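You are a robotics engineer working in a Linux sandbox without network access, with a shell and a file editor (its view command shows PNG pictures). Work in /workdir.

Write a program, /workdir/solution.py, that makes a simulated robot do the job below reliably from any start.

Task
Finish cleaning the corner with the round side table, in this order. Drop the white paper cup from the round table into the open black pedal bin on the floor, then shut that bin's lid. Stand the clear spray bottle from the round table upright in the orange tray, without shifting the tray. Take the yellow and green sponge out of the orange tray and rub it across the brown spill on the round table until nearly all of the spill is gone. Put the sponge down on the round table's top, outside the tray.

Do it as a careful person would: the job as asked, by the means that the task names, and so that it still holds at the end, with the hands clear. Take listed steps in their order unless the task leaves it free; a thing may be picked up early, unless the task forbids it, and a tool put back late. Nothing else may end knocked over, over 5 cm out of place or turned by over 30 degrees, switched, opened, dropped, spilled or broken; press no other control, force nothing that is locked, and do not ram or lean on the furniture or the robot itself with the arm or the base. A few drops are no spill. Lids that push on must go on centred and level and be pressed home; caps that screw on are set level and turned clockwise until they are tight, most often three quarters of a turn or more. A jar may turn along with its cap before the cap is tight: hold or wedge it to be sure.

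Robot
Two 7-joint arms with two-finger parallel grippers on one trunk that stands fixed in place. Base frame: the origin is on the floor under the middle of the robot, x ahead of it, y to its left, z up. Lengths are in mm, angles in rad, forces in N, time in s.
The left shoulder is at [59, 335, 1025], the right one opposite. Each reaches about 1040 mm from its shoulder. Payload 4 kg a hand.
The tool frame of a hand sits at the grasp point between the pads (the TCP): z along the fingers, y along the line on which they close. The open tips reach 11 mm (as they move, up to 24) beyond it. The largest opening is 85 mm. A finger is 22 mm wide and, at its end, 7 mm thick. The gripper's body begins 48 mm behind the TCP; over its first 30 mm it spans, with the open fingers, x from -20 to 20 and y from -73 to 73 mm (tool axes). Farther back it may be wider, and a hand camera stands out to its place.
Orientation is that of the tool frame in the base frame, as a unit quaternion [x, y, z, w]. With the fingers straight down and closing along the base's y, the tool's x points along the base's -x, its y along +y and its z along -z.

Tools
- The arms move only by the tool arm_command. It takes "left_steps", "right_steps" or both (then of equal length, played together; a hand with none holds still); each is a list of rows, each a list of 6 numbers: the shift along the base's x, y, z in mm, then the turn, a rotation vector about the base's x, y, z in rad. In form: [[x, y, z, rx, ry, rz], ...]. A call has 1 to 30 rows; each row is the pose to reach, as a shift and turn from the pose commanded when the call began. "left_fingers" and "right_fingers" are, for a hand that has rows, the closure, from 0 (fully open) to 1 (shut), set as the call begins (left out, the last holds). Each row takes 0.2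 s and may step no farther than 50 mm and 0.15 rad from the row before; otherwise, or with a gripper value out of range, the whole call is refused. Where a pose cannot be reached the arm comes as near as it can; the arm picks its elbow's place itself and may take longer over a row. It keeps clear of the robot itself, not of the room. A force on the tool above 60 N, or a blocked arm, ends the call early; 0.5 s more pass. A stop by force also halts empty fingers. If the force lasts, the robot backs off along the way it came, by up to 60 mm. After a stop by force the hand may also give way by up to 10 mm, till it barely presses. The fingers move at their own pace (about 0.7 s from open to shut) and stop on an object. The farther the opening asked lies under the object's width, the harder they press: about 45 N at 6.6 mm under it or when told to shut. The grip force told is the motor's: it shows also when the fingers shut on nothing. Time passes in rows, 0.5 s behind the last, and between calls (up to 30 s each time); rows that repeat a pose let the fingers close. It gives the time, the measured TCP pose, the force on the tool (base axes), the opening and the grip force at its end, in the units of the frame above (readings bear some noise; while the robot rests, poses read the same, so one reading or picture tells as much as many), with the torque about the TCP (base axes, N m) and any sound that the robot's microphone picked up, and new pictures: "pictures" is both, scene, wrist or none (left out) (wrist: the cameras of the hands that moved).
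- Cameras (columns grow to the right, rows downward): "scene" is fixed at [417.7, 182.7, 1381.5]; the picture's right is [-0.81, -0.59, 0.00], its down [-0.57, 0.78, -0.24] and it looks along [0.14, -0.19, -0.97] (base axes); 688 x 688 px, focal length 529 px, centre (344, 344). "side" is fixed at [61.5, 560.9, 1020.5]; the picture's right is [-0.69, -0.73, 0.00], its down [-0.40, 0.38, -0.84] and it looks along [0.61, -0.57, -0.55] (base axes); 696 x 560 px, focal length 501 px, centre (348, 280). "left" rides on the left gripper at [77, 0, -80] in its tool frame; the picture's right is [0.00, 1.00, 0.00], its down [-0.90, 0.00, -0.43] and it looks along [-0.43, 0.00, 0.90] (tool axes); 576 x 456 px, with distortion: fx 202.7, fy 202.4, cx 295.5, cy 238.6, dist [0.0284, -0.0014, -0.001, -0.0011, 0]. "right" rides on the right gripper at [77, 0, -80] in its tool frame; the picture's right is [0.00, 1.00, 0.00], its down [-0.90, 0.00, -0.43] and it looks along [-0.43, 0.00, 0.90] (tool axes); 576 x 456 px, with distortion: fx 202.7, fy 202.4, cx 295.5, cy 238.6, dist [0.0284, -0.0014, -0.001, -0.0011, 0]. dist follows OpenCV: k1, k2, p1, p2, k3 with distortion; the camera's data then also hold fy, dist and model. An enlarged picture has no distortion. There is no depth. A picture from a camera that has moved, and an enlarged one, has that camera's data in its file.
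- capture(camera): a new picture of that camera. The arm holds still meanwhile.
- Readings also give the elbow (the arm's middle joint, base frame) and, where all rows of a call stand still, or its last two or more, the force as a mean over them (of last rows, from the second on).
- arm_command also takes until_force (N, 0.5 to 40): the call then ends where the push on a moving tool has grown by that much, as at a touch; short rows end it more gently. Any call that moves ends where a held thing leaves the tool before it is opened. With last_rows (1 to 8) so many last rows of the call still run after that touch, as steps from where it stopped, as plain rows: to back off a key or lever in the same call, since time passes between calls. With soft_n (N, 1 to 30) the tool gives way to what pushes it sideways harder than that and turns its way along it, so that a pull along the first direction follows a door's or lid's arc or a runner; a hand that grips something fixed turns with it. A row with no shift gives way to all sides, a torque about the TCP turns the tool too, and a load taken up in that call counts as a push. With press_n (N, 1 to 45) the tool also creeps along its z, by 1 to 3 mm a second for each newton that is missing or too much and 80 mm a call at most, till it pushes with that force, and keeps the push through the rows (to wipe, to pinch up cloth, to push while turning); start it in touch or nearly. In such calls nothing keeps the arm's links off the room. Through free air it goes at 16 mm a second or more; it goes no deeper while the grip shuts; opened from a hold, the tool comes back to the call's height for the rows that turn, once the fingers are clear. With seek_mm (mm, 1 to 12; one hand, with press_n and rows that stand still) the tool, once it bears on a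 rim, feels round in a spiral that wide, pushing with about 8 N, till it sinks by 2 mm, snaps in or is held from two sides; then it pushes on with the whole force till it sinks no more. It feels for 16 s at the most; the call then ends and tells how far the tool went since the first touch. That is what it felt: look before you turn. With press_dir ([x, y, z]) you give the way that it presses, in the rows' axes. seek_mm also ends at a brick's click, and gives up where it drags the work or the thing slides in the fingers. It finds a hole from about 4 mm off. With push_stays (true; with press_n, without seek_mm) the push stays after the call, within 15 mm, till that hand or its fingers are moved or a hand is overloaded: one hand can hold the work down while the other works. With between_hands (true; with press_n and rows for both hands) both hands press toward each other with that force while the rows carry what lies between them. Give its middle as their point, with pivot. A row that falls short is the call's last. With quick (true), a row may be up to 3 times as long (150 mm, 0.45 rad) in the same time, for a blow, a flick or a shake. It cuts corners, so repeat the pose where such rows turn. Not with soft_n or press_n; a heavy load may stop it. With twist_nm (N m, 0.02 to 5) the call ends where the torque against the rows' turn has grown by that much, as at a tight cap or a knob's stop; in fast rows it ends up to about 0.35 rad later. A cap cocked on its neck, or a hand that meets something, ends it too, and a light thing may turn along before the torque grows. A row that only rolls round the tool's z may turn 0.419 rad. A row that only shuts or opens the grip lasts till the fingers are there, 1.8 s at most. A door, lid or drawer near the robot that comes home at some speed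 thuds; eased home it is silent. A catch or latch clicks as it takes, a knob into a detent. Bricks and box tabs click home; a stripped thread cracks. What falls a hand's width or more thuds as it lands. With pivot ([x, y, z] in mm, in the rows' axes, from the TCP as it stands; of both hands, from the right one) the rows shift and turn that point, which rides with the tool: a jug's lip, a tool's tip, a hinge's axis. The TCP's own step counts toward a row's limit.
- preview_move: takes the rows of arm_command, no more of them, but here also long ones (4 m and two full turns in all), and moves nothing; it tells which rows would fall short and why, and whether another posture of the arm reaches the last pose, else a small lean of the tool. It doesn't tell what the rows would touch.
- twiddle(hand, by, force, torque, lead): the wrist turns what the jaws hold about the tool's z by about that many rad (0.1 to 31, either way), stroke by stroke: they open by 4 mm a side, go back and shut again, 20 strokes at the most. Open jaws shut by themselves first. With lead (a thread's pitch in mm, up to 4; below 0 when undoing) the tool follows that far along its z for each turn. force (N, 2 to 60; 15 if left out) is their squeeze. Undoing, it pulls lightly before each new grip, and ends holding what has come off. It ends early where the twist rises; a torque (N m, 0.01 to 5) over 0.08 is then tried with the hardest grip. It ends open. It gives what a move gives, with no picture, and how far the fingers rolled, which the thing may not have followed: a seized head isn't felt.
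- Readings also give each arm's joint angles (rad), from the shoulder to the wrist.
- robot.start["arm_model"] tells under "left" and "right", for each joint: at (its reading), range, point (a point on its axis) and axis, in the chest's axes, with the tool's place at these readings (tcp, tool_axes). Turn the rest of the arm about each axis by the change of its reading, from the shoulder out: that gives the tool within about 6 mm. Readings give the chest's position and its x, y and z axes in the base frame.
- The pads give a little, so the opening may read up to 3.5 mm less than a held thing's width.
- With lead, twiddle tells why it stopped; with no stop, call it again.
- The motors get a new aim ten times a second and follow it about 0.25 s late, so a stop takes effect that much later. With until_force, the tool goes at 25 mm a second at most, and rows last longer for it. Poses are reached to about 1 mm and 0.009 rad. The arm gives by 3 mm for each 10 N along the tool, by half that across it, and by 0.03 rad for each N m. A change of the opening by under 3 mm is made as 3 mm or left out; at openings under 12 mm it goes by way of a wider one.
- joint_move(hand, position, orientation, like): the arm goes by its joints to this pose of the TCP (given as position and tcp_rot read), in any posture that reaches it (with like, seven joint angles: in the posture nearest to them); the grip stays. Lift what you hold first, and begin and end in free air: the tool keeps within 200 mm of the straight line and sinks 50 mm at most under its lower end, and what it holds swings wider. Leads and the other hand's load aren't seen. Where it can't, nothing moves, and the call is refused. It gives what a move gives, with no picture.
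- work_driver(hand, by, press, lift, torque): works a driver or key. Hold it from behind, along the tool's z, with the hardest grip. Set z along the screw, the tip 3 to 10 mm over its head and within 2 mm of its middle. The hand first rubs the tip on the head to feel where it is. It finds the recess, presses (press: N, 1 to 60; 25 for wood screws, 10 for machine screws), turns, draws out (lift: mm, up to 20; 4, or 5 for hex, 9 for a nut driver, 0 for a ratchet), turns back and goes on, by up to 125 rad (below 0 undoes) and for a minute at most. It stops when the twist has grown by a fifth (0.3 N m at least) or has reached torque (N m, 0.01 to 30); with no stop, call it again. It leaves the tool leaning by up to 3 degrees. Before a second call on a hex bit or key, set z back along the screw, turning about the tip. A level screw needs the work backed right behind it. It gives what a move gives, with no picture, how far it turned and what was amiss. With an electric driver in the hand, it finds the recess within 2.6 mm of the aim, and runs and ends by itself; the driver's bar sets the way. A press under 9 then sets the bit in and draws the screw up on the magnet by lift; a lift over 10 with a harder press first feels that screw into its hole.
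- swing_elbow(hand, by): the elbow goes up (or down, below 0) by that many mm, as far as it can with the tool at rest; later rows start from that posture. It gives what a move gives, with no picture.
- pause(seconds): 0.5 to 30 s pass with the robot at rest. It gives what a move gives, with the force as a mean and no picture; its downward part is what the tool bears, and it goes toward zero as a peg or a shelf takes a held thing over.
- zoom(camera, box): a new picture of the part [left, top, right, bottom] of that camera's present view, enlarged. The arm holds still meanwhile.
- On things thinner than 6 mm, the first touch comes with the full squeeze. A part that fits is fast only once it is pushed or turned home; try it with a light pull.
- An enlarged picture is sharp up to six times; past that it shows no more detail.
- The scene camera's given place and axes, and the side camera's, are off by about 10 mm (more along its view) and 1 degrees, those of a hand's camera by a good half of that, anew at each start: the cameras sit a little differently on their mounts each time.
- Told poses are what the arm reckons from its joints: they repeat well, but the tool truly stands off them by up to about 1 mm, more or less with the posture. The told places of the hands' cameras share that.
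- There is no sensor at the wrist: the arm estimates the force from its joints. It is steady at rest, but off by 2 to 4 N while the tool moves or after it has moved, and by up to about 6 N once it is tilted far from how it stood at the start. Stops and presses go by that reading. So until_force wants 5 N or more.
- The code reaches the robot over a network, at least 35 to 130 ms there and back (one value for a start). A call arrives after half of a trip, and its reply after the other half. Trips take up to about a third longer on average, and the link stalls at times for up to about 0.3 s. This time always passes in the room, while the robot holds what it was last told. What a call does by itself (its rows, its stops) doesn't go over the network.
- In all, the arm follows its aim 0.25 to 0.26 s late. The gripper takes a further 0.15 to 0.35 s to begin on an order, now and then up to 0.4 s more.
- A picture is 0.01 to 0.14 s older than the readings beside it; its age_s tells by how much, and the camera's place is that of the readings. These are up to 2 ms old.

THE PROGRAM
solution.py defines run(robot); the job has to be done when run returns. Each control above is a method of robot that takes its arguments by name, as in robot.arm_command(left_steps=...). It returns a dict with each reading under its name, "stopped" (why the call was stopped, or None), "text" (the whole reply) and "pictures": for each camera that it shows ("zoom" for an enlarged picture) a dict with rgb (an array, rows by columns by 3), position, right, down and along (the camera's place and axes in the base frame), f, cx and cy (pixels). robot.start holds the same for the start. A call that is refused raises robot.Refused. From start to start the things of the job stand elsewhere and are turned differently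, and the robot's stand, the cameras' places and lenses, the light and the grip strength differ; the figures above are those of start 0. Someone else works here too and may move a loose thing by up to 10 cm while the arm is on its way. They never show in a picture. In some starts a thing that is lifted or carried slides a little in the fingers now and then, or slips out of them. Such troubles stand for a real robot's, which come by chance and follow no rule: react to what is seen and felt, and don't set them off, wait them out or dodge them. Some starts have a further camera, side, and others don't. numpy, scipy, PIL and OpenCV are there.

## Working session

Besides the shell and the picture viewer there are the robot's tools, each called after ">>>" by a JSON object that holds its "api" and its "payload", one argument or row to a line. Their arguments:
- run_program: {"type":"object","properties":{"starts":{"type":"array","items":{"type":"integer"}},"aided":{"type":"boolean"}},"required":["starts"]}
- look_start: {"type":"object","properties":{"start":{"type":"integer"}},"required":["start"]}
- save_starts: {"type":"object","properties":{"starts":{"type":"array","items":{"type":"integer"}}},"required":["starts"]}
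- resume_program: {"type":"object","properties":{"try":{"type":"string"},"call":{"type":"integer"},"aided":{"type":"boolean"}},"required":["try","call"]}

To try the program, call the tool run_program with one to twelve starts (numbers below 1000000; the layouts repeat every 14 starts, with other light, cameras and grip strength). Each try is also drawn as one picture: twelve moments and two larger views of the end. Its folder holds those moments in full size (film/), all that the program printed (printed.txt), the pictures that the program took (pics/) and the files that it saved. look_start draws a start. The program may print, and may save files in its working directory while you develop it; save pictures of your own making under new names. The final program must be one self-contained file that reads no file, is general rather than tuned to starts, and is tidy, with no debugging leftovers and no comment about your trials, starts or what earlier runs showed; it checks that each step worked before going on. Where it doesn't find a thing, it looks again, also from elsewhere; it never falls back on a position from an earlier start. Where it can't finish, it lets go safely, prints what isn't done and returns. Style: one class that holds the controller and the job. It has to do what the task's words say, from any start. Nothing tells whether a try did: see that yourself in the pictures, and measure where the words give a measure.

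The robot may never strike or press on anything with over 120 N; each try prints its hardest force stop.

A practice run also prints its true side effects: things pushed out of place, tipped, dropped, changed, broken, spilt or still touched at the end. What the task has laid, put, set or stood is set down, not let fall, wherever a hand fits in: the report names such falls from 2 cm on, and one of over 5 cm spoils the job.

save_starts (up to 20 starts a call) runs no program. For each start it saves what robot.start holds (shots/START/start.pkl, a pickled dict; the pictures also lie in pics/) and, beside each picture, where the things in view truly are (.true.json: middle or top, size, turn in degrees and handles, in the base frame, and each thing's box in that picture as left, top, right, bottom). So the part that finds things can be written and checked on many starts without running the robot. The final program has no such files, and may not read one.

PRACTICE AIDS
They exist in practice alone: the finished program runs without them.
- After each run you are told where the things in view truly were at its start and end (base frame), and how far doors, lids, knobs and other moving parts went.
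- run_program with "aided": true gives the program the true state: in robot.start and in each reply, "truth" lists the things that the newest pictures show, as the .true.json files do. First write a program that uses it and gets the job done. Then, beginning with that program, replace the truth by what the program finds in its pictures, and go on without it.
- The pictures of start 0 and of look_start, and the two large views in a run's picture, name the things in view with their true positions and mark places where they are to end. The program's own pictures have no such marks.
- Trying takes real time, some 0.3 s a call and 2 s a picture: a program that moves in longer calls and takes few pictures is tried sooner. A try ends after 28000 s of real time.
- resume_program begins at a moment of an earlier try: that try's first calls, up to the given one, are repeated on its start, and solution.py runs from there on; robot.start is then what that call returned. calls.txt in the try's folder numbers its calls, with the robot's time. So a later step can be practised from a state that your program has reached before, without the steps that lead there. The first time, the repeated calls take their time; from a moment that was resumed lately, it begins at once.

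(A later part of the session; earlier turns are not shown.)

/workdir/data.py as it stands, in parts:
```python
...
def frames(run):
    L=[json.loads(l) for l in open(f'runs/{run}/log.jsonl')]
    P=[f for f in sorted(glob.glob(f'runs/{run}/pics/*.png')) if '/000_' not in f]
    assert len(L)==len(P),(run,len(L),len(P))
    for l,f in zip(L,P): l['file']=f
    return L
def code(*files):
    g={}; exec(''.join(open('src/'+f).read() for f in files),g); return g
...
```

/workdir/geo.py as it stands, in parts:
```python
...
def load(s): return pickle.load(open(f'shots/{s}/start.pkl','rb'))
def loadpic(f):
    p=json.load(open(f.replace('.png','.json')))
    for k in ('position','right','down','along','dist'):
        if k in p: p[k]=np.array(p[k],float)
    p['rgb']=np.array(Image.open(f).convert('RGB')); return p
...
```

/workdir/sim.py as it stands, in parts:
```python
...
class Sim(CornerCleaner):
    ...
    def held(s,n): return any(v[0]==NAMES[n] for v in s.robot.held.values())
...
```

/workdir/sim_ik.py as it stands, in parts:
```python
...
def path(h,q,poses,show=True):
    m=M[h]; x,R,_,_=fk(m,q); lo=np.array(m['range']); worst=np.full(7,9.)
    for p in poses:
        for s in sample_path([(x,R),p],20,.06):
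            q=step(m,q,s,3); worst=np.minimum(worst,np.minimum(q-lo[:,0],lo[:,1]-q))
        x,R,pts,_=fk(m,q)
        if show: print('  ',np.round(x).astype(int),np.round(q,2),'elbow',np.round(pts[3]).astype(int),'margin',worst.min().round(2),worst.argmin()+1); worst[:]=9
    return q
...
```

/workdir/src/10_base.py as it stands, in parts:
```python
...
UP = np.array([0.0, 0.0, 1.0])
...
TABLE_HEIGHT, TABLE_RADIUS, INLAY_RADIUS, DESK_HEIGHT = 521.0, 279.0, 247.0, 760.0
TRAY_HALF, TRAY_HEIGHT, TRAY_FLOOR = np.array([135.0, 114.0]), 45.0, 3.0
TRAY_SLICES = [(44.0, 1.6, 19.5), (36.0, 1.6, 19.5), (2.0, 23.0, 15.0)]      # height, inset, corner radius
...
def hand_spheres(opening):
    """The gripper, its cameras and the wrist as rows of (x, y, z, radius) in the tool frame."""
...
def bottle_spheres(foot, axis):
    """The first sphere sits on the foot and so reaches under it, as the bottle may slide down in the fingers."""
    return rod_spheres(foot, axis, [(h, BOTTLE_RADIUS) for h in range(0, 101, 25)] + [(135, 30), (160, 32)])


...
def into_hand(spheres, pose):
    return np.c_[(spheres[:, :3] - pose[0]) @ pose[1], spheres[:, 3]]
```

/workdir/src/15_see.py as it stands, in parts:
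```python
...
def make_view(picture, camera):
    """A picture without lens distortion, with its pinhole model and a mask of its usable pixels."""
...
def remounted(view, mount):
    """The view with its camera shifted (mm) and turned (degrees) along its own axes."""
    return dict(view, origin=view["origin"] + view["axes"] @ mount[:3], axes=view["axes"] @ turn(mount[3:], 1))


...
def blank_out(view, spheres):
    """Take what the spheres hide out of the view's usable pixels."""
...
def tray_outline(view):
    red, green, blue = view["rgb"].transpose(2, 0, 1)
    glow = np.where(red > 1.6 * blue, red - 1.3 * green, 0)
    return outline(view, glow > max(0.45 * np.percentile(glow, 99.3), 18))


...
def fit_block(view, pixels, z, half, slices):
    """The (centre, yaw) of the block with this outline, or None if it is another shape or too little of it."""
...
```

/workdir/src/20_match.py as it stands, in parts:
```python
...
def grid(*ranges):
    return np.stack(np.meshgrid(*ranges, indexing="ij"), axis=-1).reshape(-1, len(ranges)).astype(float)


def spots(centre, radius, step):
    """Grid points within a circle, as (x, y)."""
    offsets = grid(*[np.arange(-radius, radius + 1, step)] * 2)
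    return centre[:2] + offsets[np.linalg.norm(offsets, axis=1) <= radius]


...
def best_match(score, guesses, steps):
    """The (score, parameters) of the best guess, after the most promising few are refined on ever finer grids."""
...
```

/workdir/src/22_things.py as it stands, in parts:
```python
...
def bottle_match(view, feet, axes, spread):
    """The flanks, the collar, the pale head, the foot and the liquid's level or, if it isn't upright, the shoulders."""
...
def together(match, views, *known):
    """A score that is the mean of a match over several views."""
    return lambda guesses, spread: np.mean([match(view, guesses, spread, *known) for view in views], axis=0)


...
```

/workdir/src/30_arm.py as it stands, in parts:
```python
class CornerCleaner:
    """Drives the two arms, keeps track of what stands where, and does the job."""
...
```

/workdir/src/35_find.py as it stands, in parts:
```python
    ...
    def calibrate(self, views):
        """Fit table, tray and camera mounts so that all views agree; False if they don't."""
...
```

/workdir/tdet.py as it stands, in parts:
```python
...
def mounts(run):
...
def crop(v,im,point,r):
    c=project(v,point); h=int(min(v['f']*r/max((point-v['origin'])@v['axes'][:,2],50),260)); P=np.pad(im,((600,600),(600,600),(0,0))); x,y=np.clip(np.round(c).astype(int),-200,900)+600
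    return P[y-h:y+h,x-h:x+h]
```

View /workdir/v/b.png

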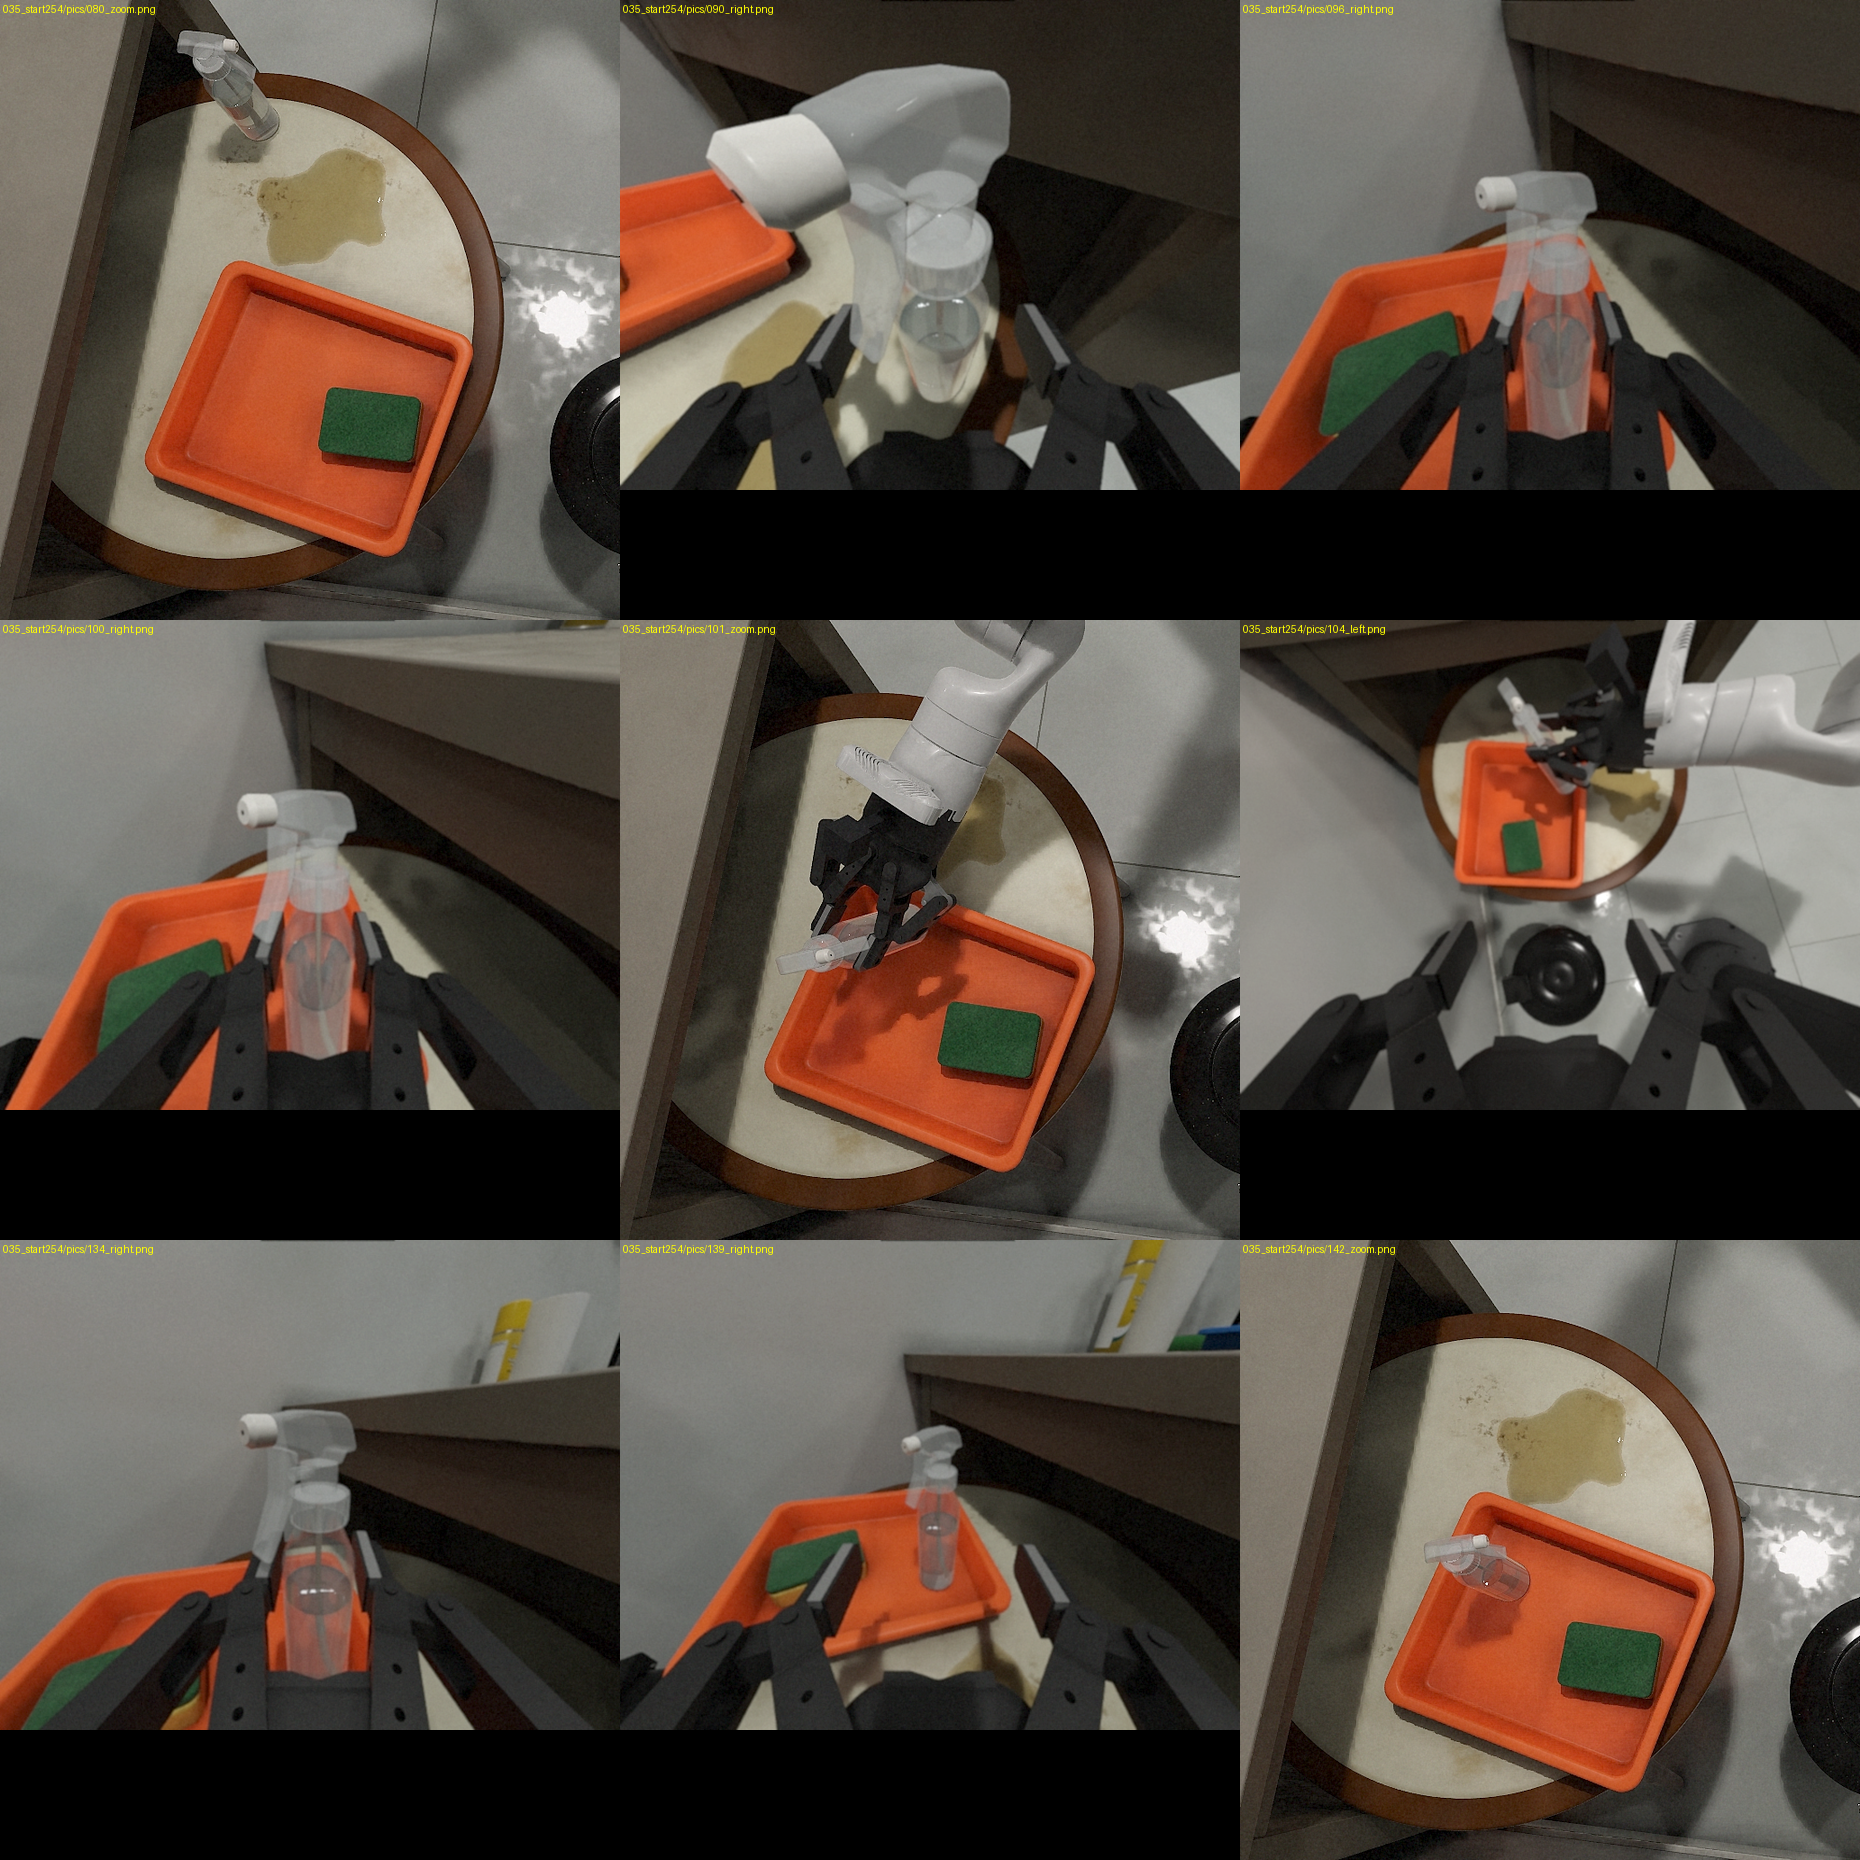

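```bash
cd /workdir && cat src/dev_log.py && head -12 an.py && cat treplay.py | head -60 && cat geo.py | head -40 && ls runs | sed 's/_start.*//' | uniq -c | tr '\n' ' '
```

```text
def log(*a):
    with open('dev.txt','a') as f: print(*a,file=f)
class Dev(CornerCleaner):
    T={}
    def command(self, hand, rows, **options):
        ok=super().command(hand, rows, **options); o=self.state
        extra=[l[:110] for l in o['text'].split('\n') if l and not l.startswith(('left_','right_','chest','clock','left joints','right joints'))]
        import inspect
        who=[f.function for f in inspect.stack(0)[1:8] if f.function not in('follow','work','run','succeeds','<genexpr>','<listcomp>','st')][:3]
        log(hand[0],o['clock'],len(rows),'/'.join(who),np.round(o[hand+'_position']).astype(int),np.round(o[hand+'_joint angles'],2).tolist(),'F',o[hand+'_wrist_force'],'w',o[hand+'_grip_width'],o[hand+'_grasp_force'],extra or '')
        return ok
    def travel(self,hand,goal,step=35.):
        ok=super().travel(hand,goal,step)
        if not ok: log('TRAVEL FAILED',hand,goal[0].round(),self.state['stopped'])
        return ok
    def succeeds(self,step,*a):
        def st():
            r=step(*a)
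            if not a or not r: log('STEP',step.__name__,r)
            return r
        return super().succeeds(st)
    def picture(self,hand,around):
        import json,inspect
        p=super().picture(hand,around)
        with open('log.jsonl','a') as f: f.write(json.dumps({'cam':hand or 'scene','who':[f.function for f in inspect.stack(0)[2:6]],'T':{},'mounts':{k:v.tolist() for k,v in self.mounts.items()},'state':{k:v for k,v in self.state.items() if k.startswith(('left_','right_'))},'load':{h:None if v is None else v.tolist() for h,v in self.load.items()}})+'\n')
        return p
def _wrap(name,attr):
    def f(self,hand=None):
        r=getattr(CornerCleaner,name)(self,hand); v=getattr(self,attr)
        if attr=='remains': v=None if v is None else (len(v),len(self.spill))
        log('  ',name,hand,bool(r),None if v is None else [np.round(x,1).tolist() if np.ndim(x)<2 else [round(bearing(x[:,0])),x[:,2].round(2).tolist()] for x in v]); return r
    f.__name__=name; setattr(Dev,name,f)
for n,a in (('find_cup','cup'),('find_bottle','bottle'),('find_sponge','sponge'),('find_bin','bin'),('find_tray','tray'),('find_table','table'),('find_spill','remains'),('find_fallen_cup','cup'),('find_fallen_bottle','bottle'),('find_fallen_sponge','sponge'),('cup_in_bin','bin')): _wrap(n,a)

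def run(robot):
    c=Dev(robot); c.work()
"""anomalies of the runs with a prefix + sheet of spill before/after and end"""
import sys,glob,re,json,numpy as np
from data import frames
from geo import loadpic
import tdet
ims=[]
for d in sorted(glob.glob(f'runs/{sys.argv[1]}_start*')):
    run=d.split('/')[1]; out=[]; last={}
    for l in open(d+'/dev.txt'):
        w=l.split()
        if l.startswith('STEP') and 'True' not in l: out.append('FAIL:'+w[1])
        elif l.startswith('TRAVEL') and 'held thing' not in l: out.append('travel:'+w[2]+(' force' if 'force' in l else ''))
"""replay recorded frames through the real find methods"""
from data import *
import sys,time,pickle
G=code('10_base.py','15_see.py','20_match.py','22_things.py','30_arm.py','35_find.py','40_job.py'); globals().update(G)
from geo import load
class R:
    def __init__(s,n): s.start=load(n)
class P(CornerCleaner):
    def picture(self,hand,around):
        l=self.queue.pop(0); self.state=l['state']; self.load={h:None if v is None else np.array(v) for h,v in l['load'].items()}; assert l['cam']==(hand or 'scene'); return loadpic(l['file'])
    def travel(self,*a): return True
    def rest(self,h): pass
def setup(run):
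    F=frames(run); c=P(R(int(run.split('start')[1]))); c.queue=[F[0],F[1],F[0]]+F[2:6]; ok=c.survey(); return c,F,ok
if __name__=='__main__':
  for run in RUNS:
    t0=time.time(); c,F,ok=setup(run); T=F[0]['T']; table=np.array(T['spot']['top'])+[138,53,0]; mouth=np.r_[T['inner pail']['centre'][:2],312.]
    def edge(b):
        h,a,n=lid_frame(*b); return h+269*a
    true_edge=edge((mouth,48.,98.)); n=heading(48)
    print(run[-2:],ok,round(time.time()-t0,1),'table',(c.table-table)[:2].round(1),'desk',round((c.desk[0]-table)@heading(-45),1),'edge',round((edge(c.bin)-true_edge)@n,1),end=' | ')
    for k,l in enumerate(F[6:],6):
        hand=None if l['cam']=='scene' else l['cam']; c.queue=[l]*3; c.sponge=c.sponge
        if l['who'][0]=='find_bin':
            r=c.find_bin(hand); print(f"bin{l['cam'][0]}:{int(r)} {np.linalg.norm(c.bin[0]-mouth):.0f} {c.bin[2]:.0f} {(edge(c.bin)-true_edge)@n:.0f}",end=' ')
            if c.bin[2]>30 and l['who'][1]!='bring_over_bin': print('cup',int(c.cup_in_bin(hand)),end=' ')
            if hand is None and l['who'][1]=='shut_the_lid': c.cup=None; print('oncup',int(c.find_cup()),end=' ')
        if l['who'][0]=='find_spill' and (hand or c.spill is None): r=c.find_spill(hand); print('spill',int(r),len(c.remains),end=' ')
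        if l['who'][1]=='find_tray': print('tray',int(c.find_tray(hand)),end=' ')
        if l['who'][1] in('find_cup','find_bottle','find_sponge'):
            if not getattr(c,l['who'][1])(hand): print('MISS',k,l['who'][1],end=' ')
        if l['who'][:2]==['see','find_sponge'] and hand is None and c.cup is None and c.find_cup(): print('FALSECUP',k,end=' '); c.cup=None
    c.queue=[F[0]]; c.bin=(c.bin[0],48,98); print('empty',int(c.cup_in_bin()))
import numpy as np, pickle, json, cv2
from PIL import Image
def load(s): return pickle.load(open(f'shots/{s}/start.pkl','rb'))
def loadpic(f):
    p=json.load(open(f.replace('.png','.json')))
    for k in ('position','right','down','along','dist'):
        if k in p: p[k]=np.array(p[k],float)
    p['rgb']=np.array(Image.open(f).convert('RGB')); return p
def proj(p,X):
    d=np.asarray(X,float)-p['position']; z=d@p['along']; x=d@p['right']/z; y=d@p['down']/z
    if 'dist' in p:
        k1,k2,p1,p2,k3=p['dist']; r2=x*x+y*y; k=1+k1*r2+k2*r2**2+k3*r2**3
        x,y=x*k+2*p1*x*y+p2*(r2+2*x*x), y*k+p1*(r2+2*y*y)+2*p2*x*y
    return np.stack([p['cx']+p['f']*x,p['cy']+p.get('fy',p['f'])*y],-1)
def ray(p,uv):
    uv=np.asarray(uv,float); x=(uv[...,0]-p['cx'])/p['f']; y=(uv[...,1]-p['cy'])/p.get('fy',p['f'])
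    if 'dist' in p:
        k1,k2,p1,p2,k3=p['dist']; x0,y0=x,y
        for _ in range(8):
            r2=x*x+y*y; k=1+k1*r2+k2*r2**2+k3*r2**3
            x,y=(x0-2*p1*x*y-p2*(r2+2*x*x))/k,(y0-p1*(r2+2*y*y)-2*p2*x*y)/k
    d=x[...,None]*p['right']+y[...,None]*p['down']+p['along']
    return d/np.linalg.norm(d,axis=-1,keepdims=True)
def onz(p,uv,z):
    d=ray(p,uv); return p['position']+d*((z-p['position'][2])/d[...,2])[...,None]
def tri(obs):
    A=np.zeros((3,3));b=np.zeros(3)
    for o,d in obs:
        M=np.eye(3)-np.outer(d,d);A+=M;b+=M@o
    X=np.linalg.solve(A,b)
    return X,[float(np.linalg.norm(np.cross(X-o,d))) for o,d in obs]
      1 002       1 004       1 005       1 006       1 007       1 008       6 009      12 010       4 011       4 012       4 013       4 014      12 015      12 016      10 017       5 018      10 019       2 020      12 021      12 022       1 024       6 025       6 026      12 027       1 028       8 029       8 030       8 031       4 032      12 033      12 034      12 035 
```

View /workdir/v/fin_035.png

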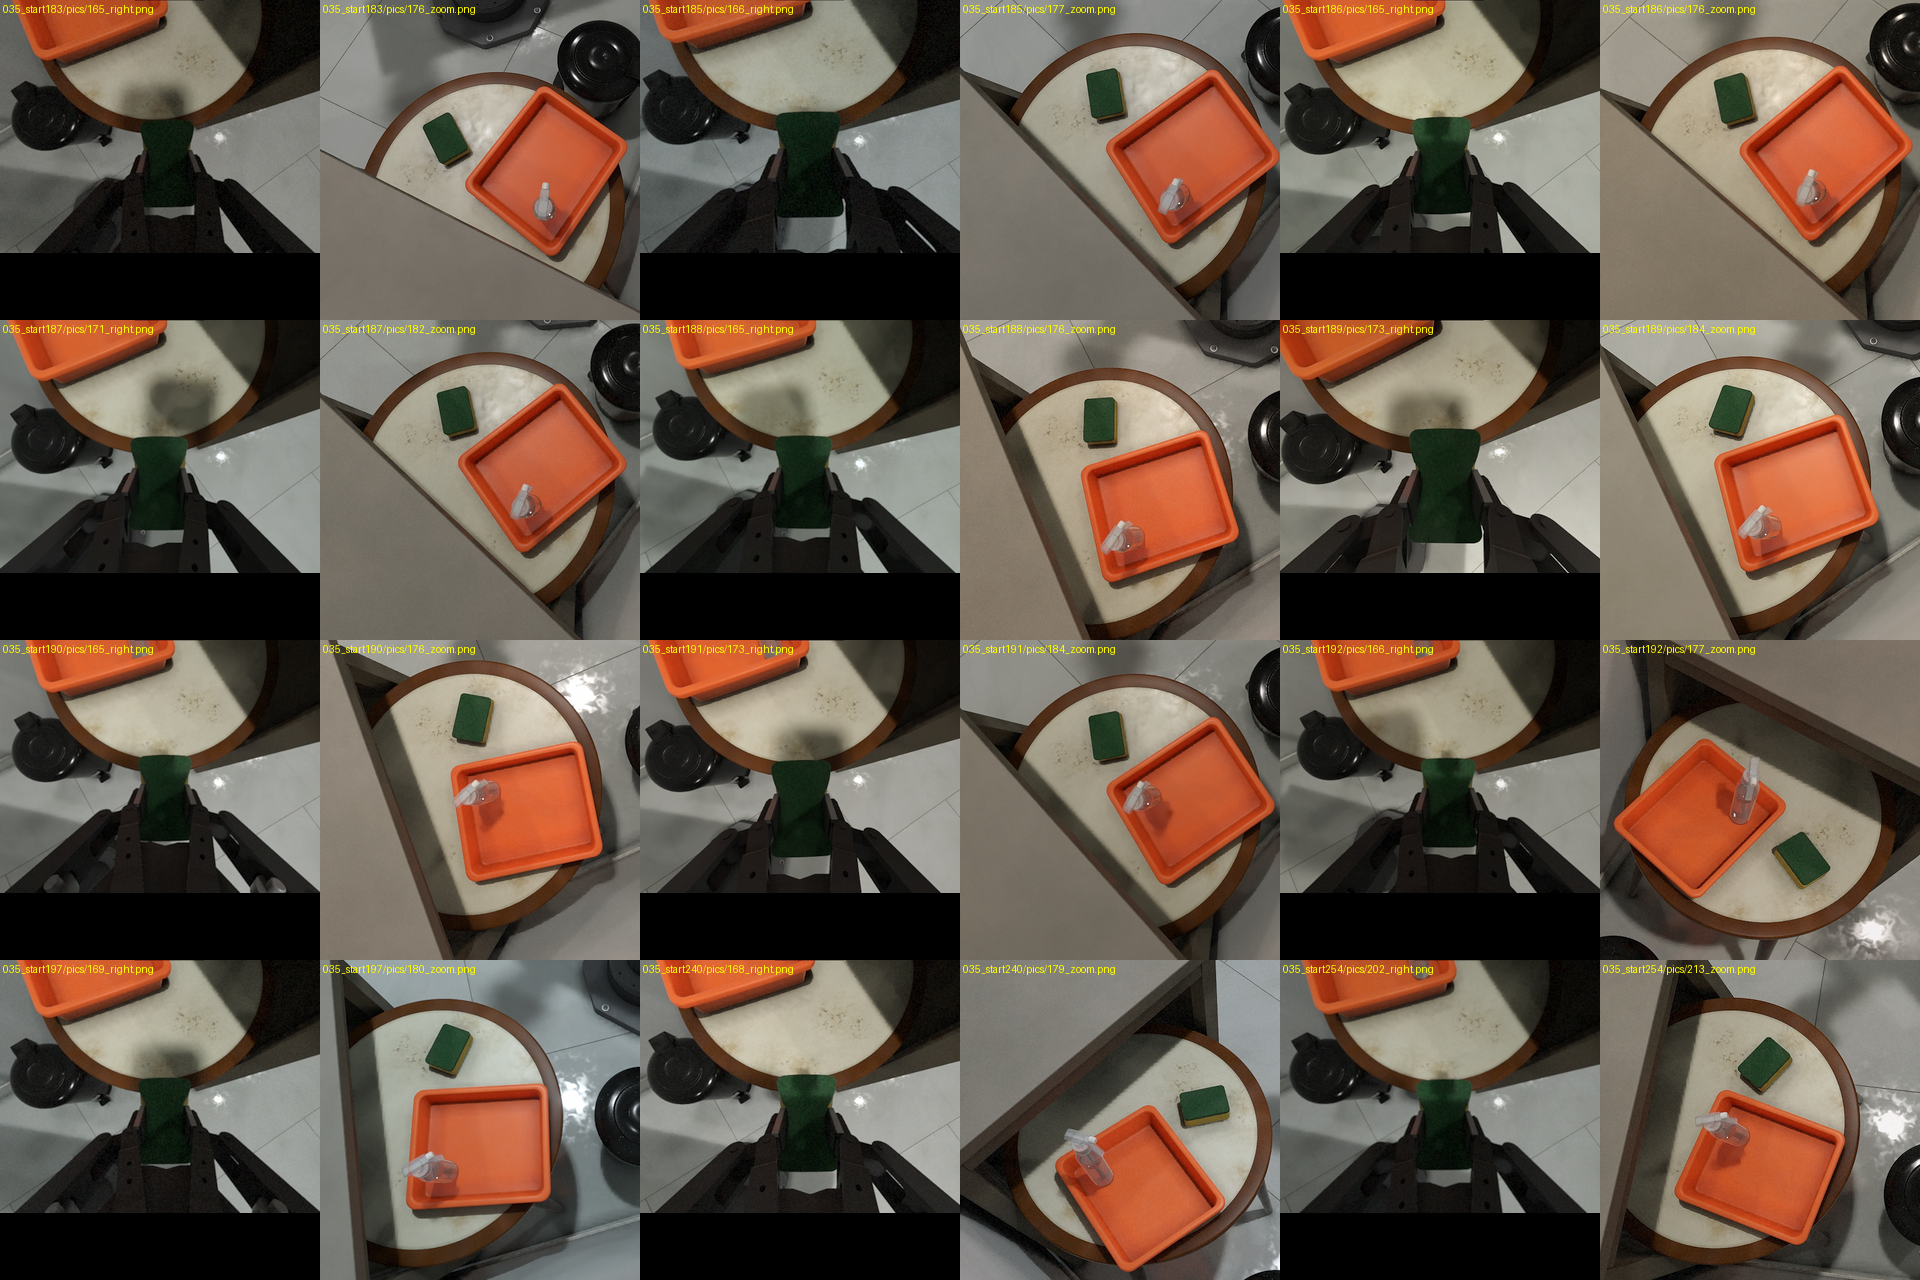

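```bash
cd /workdir && mkdir -p old/src_035 && cp src/*.py old/src_035/ && cp solution.py old/solution_035.py && cat data.py && cat > t50.py <<'EOF'
import glob,os,json,numpy as np
from data import frames
out=[]
for d in sorted(glob.glob('runs/*_start*')):
    run=d.split('/')[1]
    if not os.path.exists(d+'/log.jsonl'): continue
    try: F=frames(run)
    except Exception as e: continue
    for l in F:
        if l['cam']=='right' and 'find_tray' in l['who'][:2] and l.get('load') and l['load']['right'] is not None and len(l['load']['right'])==7 and 'mounts' in l:
            out.append((run,l)); break
import pickle; pickle.dump(out,open('v/held.pkl','wb'))
from collections import Counter
print(len(out),Counter(r[:3] for r,_ in out))
EOF
python3 t50.py
```

```text
import json,glob,numpy as np
from geo import loadpic
def frames(run):
    L=[json.loads(l) for l in open(f'runs/{run}/log.jsonl')]
    P=[f for f in sorted(glob.glob(f'runs/{run}/pics/*.png')) if '/000_' not in f]
    assert len(L)==len(P),(run,len(L),len(P))
    for l,f in zip(L,P): l['file']=f
    return L
def code(*files):
    g={}; exec(''.join(open('src/'+f).read() for f in files),g); return g
RUNS=[f'010_start{s}' for s in range(14,26)]
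50 Counter({'022': 12, '027': 12, '033': 12, '021': 10, '018': 4})
```

```bash
cd /workdir && cat > t51.py <<'EOF'
"""all held-bottle-over-tray pictures: the first right picture after the first lid-shut, with camera height 735..760 & tilt"""
import glob,os,json,numpy as np,pickle
from PIL import Image, ImageDraw
out=[]
for d in sorted(glob.glob('runs/*_start*')):
    run=d.split('/')[1]
    if run[:3] not in('014','015','016','021','022','027','033','034','035'): continue
    prev=None
    for f in sorted(glob.glob(d+'/pics/*_right.json')):
        p=json.load(open(f)); a=np.array(p['along']); pos=np.array(p['position'])
        if prev is not None and -0.82<a[2]<-0.66 and -0.82<prev[1][2]<-0.66 and 695<prev[0][2]<715 and 730<pos[2]<765 and np.linalg.norm(pos-prev[0])>120:
            out.append((run,f.replace('.json','.png'),prev[2])); break
        prev=(pos,a,f.replace('.json','.png'))
pickle.dump(out,open('v/held_all.pkl','wb')); print(len(out))
W=Image.new('RGB',(16*120,((len(out)+15)//16)*200))
for i,(run,f,_) in enumerate(out):
    im=Image.open(f).convert('RGB').crop((175,0,415,400)).resize((120,200)).point(lambda x:int(255*(x/255)**0.75))
    ImageDraw.Draw(im).text((2,188),run.replace('start',''),fill=(255,255,0)); W.paste(im,(120*(i%16),200*(i//16)))
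W.save('v/b.png')
EOF
python3 t51.py
```

```text
98
```

View /workdir/v/b.png

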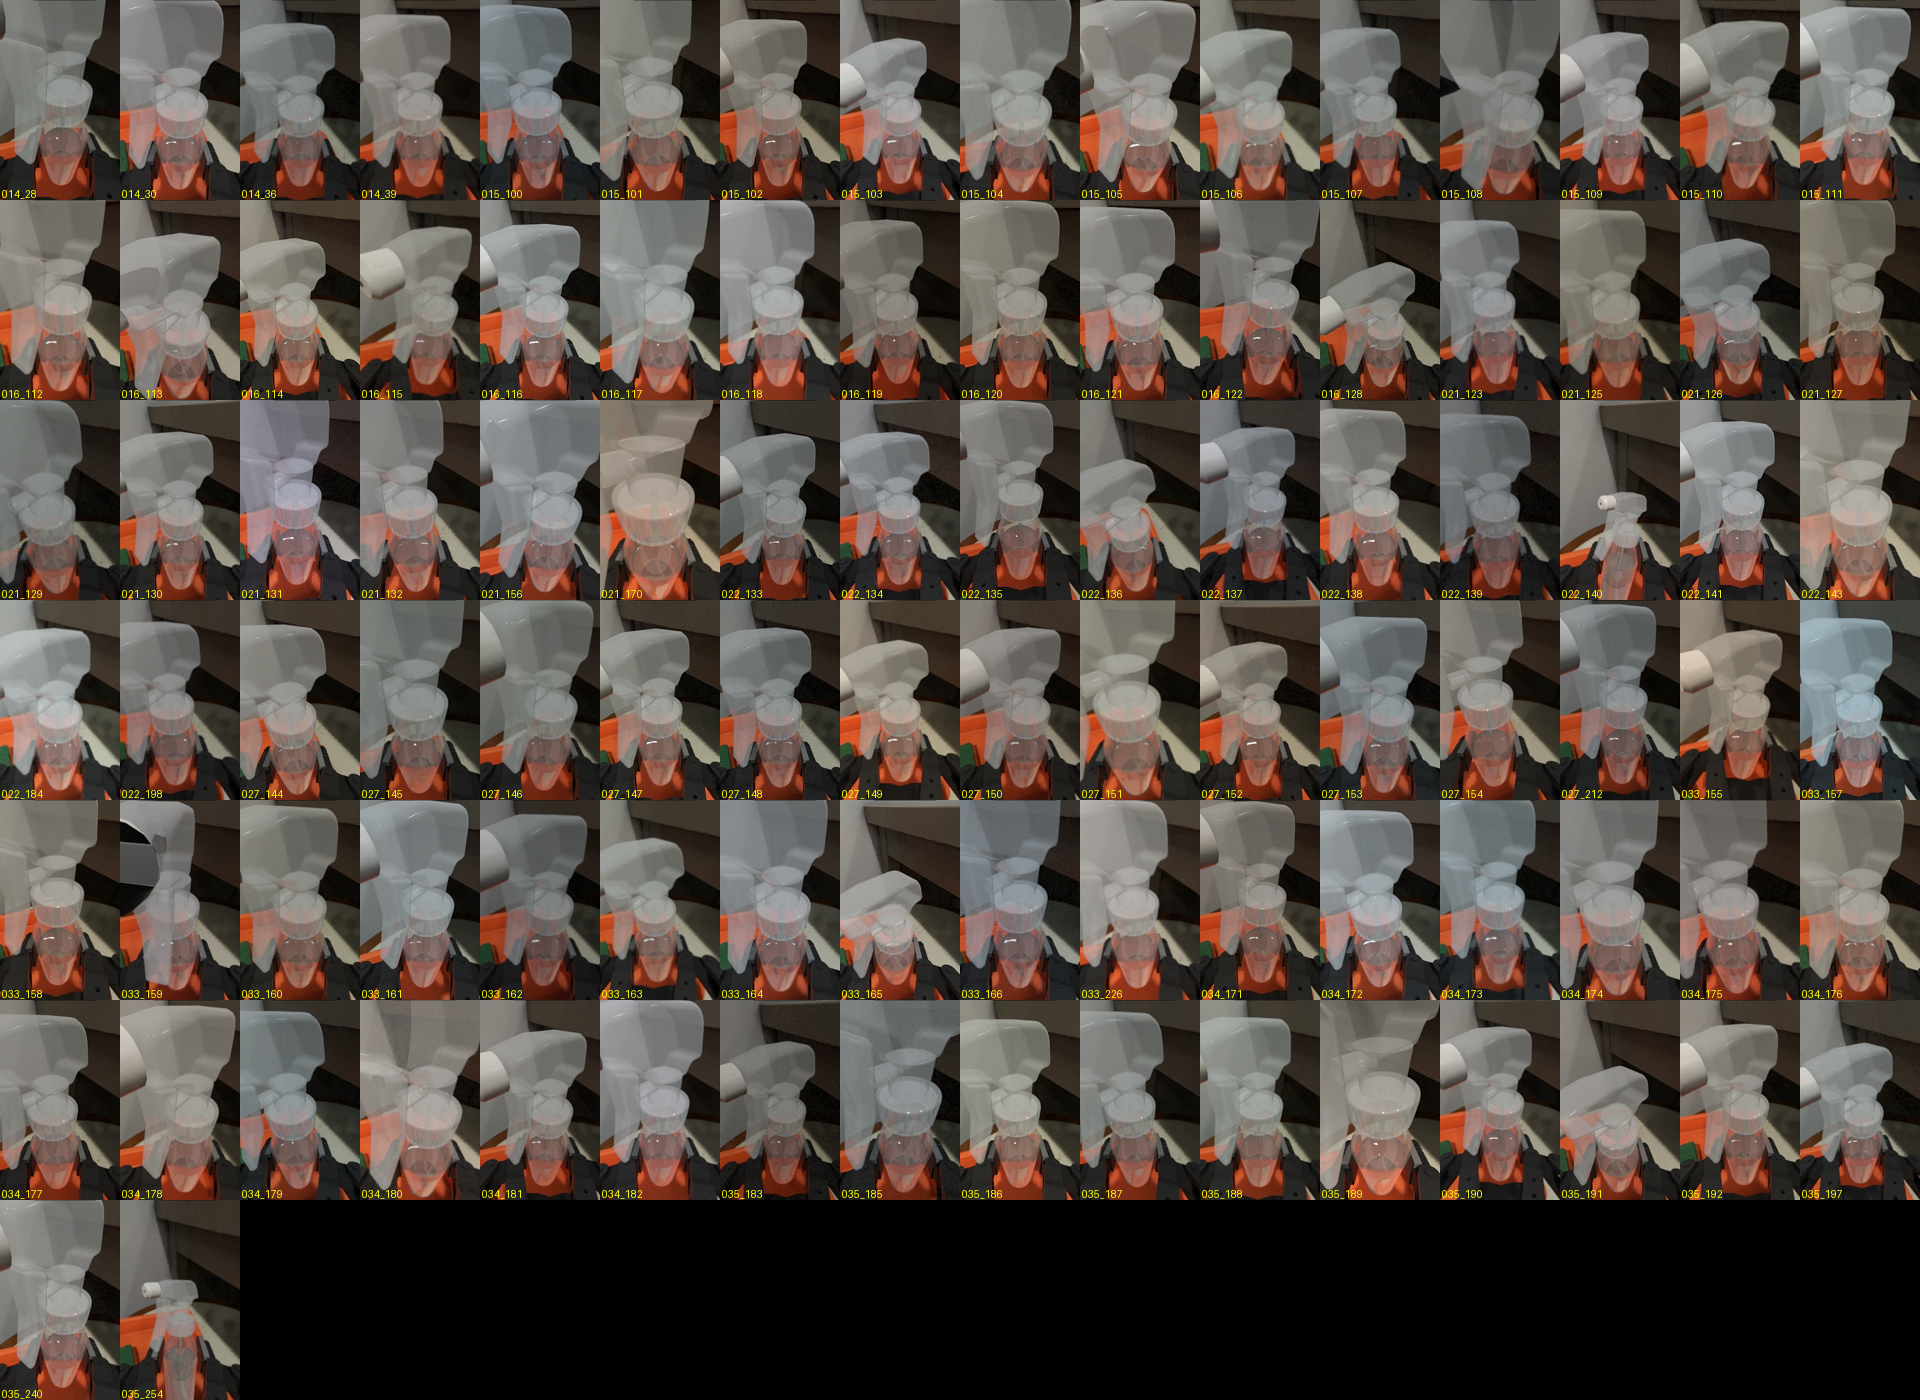

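```bash
cd /workdir; cat > t52.py <<'EOF'
from data import *
import pickle,sys,time
G=code('10_base.py','15_see.py','20_match.py','22_things.py','30_arm.py','35_find.py','40_job.py'); globals().update(G)
from geo import load
H=pickle.load(open('v/held.pkl','rb'))
def toolpose(p):
    A=np.array([p['right'],p['down'],p['along']]).T
    T=np.array([[0,1,0],[-0.9026,0,-0.4305],[-0.4305,0,0.9026]]).T
    R=Rotation.from_matrix(A@T.T).as_matrix()
    return p['position']-R@[77,0,-80],R
# 254 and the other runs without a log: calibrate offline
class R_:
    def __init__(s): s.start={'arm_model':load(14)['arm_model'],'chest position':load(14)['chest position']}
def mounts_of(run):
    P=[f for f in sorted(glob.glob(f'runs/{run}/pics/*.png')) if '/000_' not in f][:7]
    c=CornerCleaner(R_()); V=[make_view(loadpic(f),'scene' if f.endswith(('scene.png','zoom.png')) else f.split('_')[-1][:-4]) for f in P]
    for v,f in zip(V,P):
        if v['camera']!='scene':
            pos,ax=toolpose(loadpic(f)); s=hand_spheres(85); blank_out(v,np.c_[pos+s[:,:3]@ax.T,s[:,3]+2])
    tray=fit_block(V[0],tray_outline(V[0]),TABLE_HEIGHT,TRAY_HALF,TRAY_SLICES)
    sc,place=best_match(together(table_match,[V[0]]),spots(tray[0],230,12),(12,12))
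    c.tray,c.table=tray,np.r_[place,TABLE_HEIGHT]; ok=c.calibrate(V[1:]); return ok,c
if __name__=='__main__':
    items=[]
    for run,l in H:
        st=l['state']; pose=(np.array(st['right_position']),Rotation.from_quat(st['right_tcp_rot']).as_matrix())
        items.append((run,l['file'],np.array(l['mounts']['right']),pose,np.array(l['load']['right']),st['right_grip_width']))
    from multiprocessing import Pool
    A=[a for a in pickle.load(open('v/held_all.pkl','rb')) if a[0][:3] in('034','035')]
    def one(a):
        run,f,f0=a; ok,c=mounts_of(run); pose=toolpose(loadpic(f)); p0=toolpose(loadpic(f0))
        foot=p0[0]+5*p0[1][:,2]-82*UP
        return (run,f,c.mounts['right'],pose,into_hand(bottle_spheres(foot,UP),p0),41.)
    items+=Pool(4).map(one,A)
    pickle.dump(items,open('v/held_items.pkl','wb')); print(len(items))
EOF
python3 t52.py
cat > t53.py <<'EOF'
from t52 import *
items=pickle.load(open('v/held_items.pkl','rb'))
for run,f,m,pose,ld,w in items:
    v=remounted(make_view(loadpic(f),'right'),m); s=hand_spheres(w); blank_out(v,np.c_[pose[0]+s[:,:3]@pose[1].T,s[:,3]+2])
    foot,head=pose[0]+ld[[0,-1],:3]@pose[1].T; axis=(head-foot)/np.linalg.norm(head-foot)
    def score(g,spread):
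        axes=Rotation.from_rotvec(np.radians(g[:,2:3])*pose[1][:,1]).apply(axis)
        held=(pose[0]-foot)@axis
        feet=foot+held*axis+g[:,1:2]*np.cross(pose[1][:,1],axis)-(held+g[:,:1])*axes
        return bottle_match(v,feet,axes,spread)
    t0=time.time()
    sc,g=best_match(score,grid(range(-12,49,6),range(-18,19,6),range(-60,61,5)),(6,6,5))
    near=best_match(score,grid(range(-6,25,6),[0],[0]),(6,3,2))
    print(run[:3],run[9:],round(sc,2),g.round(0),'| near',round(near[0],2),near[1].round(0),round(time.time()-t0,2))
EOF
python3 t53.py
```

```text
74
018 100 0.73 [ 4. -1. -2.] | near 0.73 [ 3. -1. -1.] 0.09
018 103 0.7 [ 5.  0. -1.] | near 0.7 [ 4.  0. -1.] 0.09
018 104 0.56 [9. 0. 0.] | near 0.57 [8. 1. 1.] 0.09
018 108 0.57 [ 7.  0. -2.] | near 0.58 [ 6.  0. -2.] 0.09
021 123 0.65 [ 6.  0. -2.] | near 0.64 [ 4.  1. -2.] 0.09
021 125 0.61 [ 7. -1. -2.] | near 0.61 [ 8. -2. -2.] 0.09
021 126 0.5 [22. -4. -1.] | near 0.51 [23. -4. -1.] 0.09
021 127 0.65 [ 7. -1. -2.] | near 0.65 [ 6. -1. -1.] 0.09
021 129 0.57 [ 5.  0. -1.] | near 0.58 [ 5.  0. -1.] 0.09
021 130 0.68 [ 4.  1. -1.] | near 0.69 [ 4.  1. -1.] 0.09
021 131 0.53 [ 9. -1. -3.] | near 0.54 [ 5.  1. -2.] 0.09
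021 132 0.55 [ 1.  3. -2.] | near 0.54 [ 1.  3. -2.] 0.09
021 156 0.64 [ 6.  0. -2.] | near 0.63 [11. -2. -3.] 0.09
021 170 0.49 [ 44. -16.  23.] | near 0.49 [ 6. -2. -2.] 0.09
022 133 0.72 [ 4.  0. -0.] | near 0.73 [ 5. -0. -1.] 0.09
022 134 0.63 [ 8. -4. -2.] | near 0.63 [ 8. -4. -2.] 0.09
022 135 0.52 [ 17. -10.  -5.] | near 0.44 [-2.  3.  1.] 0.09
022 136 0.66 [20. -1. -2.] | near 0.66 [20. -1. -2.] 0.1
022 137 0.48 [ 23. -15.  -6.] | near 0.44 [ 3. -5.  4.] 0.09
022 138 0.6 [11. -3. -2.] | near 0.61 [ 8. -1. -1.] 0.09
022 139 0.48 [34. -8. -4.] | near 0.48 [ 8. -4. -2.] 0.09
022 140 0.6 [33. 16. 22.] | near 0.35 [33. -4. -3.] 0.09
022 141 0.62 [ 5. -1. -1.] | near 0.62 [ 5. -1. -1.] 0.09
022 143 0.65 [ 4.  1. -2.] | near 0.65 [ 3.  1. -1.] 0.09
022 184 0.67 [ 2.  2. -1.] | near 0.68 [ 2.  2. -1.] 0.09
022 198 0.62 [17. -5. -5.] | near 0.6 [ 8. -0. -2.] 0.09
027 144 0.62 [ 8. -2. -3.] | near 0.62 [ 9. -2. -3.] 0.09
027 145 0.66 [ 3. -1. -2.] | near 0.67 [ 3. -1. -2.] 0.09
027 146 0.61 [-2.  1. -1.] | near 0.61 [-2.  1. -0.] 0.1
027 147 0.7 [ 1. -3. -2.] | near 0.7 [ 1. -2. -2.] 0.09
027 148 0.54 [13. -8. -4.] | near 0.51 [24. -4. -1.] 0.09
027 149 0.6 [ 7. -1. -0.] | near 0.64 [-0.  2.  1.] 0.09
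027 150 0.52 [ 9. -5. -3.] | near 0.52 [ 9. -5. -3.] 0.09
027 151 0.58 [ 2.  0. -2.] | near 0.58 [ 2. -0. -2.] 0.09
027 152 0.47 [ 16. -10.  -5.] | near 0.37 [ 1. -1. -2.] 0.09
027 153 0.57 [19. 11.  8.] | near 0.55 [ 5. -2. -3.] 0.09
027 154 0.53 [-4.  2. -1.] | near 0.54 [-4.  2. -1.] 0.09
027 212 0.62 [10. -5. -4.] | near 0.62 [ 5. -3. -3.] 0.09
033 155 0.6 [ 4. -0.  0.] | near 0.61 [ 5. -0.  0.] 0.09
033 157 0.57 [ 8. -4. -3.] | near 0.56 [ 0. -2. -2.] 0.09
033 158 0.65 [ 3. -4. -2.] | near 0.61 [-1. -2. -1.] 0.09
033 159 0.49 [37.  9.  6.] | near 0.48 [ 8. -4. -4.] 0.09
033 160 0.61 [ 4. -1. -2.] | near 0.61 [ 3. -0. -2.] 0.09
033 161 0.53 [12. -6. -4.] | near 0.54 [-3.  1. -0.] 0.09
033 162 0.52 [-14.   2.  20.] | near 0.48 [-6.  5.  1.] 0.09
033 163 0.6 [ 6. -1. -0.] | near 0.6 [ 9. -2. -1.] 0.09
033 164 0.68 [ 4.  1. -2.] | near 0.71 [ 2.  2. -2.] 0.09
033 165 0.48 [25. -0. -2.] | near 0.45 [27. -3. -1.] 0.09
033 166 0.56 [ 4. -3. -3.] | near 0.57 [ 5. -3. -3.] 0.09
033 226 0.56 [13. -5. -5.] | near 0.57 [-1.  2. -2.] 0.09
034 171 0.63 [10. -7. -4.] | near 0.63 [ 6. -4. -3.] 0.09
034 172 0.56 [23. -9. -4.] | near 0.57 [11. -3. -1.] 0.09
034 173 0.59 [ 7. -2. -4.] | near 0.59 [ 4. -0. -3.] 0.09
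034 174 0.61 [ 6. -2. -2.] | near 0.64 [ 2. -1. -1.] 0.09
034 175 0.64 [ 1.  0. -2.] | near 0.65 [-0.  1. -2.] 0.09
034 176 0.59 [ 6. -3. -2.] | near 0.55 [ 3. -1. -2.] 0.09
034 177 0.67 [ 3.  0. -2.] | near 0.67 [ 3. -0. -1.] 0.09
034 178 0.66 [ 0.  2. -2.] | near 0.66 [-0.  3. -2.] 0.09
034 179 0.63 [-5.  4. -2.] | near 0.63 [-5.  4. -2.] 0.1
034 180 0.49 [ 47. -17.  30.] | near 0.4 [ 2.  3. -2.] 0.09
034 181 0.52 [-14.   8.   2.] | near 0.43 [-1.  3. -2.] 0.09
034 182 0.55 [-8.  3.  1.] | near 0.55 [-7.  2.  1.] 0.09
035 183 0.42 [-12.   5.   2.] | near 0.43 [-12.   6.   2.] 0.1
035 185 0.53 [-4.  1. -1.] | near 0.55 [-3.  1. -1.] 0.09
035 186 0.55 [11. -7. -4.] | near 0.53 [ 6. -4. -2.] 0.09
035 187 0.69 [-0.  2. -2.] | near 0.69 [-1.  2. -2.] 0.09
035 188 0.55 [ 7. -3. -4.] | near 0.53 [ 1.  1. -3.] 0.1
035 189 0.69 [ 2.  0. -2.] | near 0.7 [ 2.  0. -2.] 0.1
035 190 0.67 [13. -8. -5.] | near 0.65 [ 6. -4. -3.] 0.09
035 191 0.6 [16.  2.  0.] | near 0.6 [16.  2.  0.] 0.1
035 192 0.58 [-2.  1. -2.] | near 0.58 [-2.  1. -1.] 0.09
035 197 0.51 [ 48. -14.  -4.] | near 0.47 [-11.   5.   2.] 0.1
035 240 0.54 [-2. -0. -0.] | near 0.53 [-4.  1.  0.] 0.1
035 254 0.56 [50. 14. 13.] | near 0.42 [26. -1. -4.] 0.1
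```

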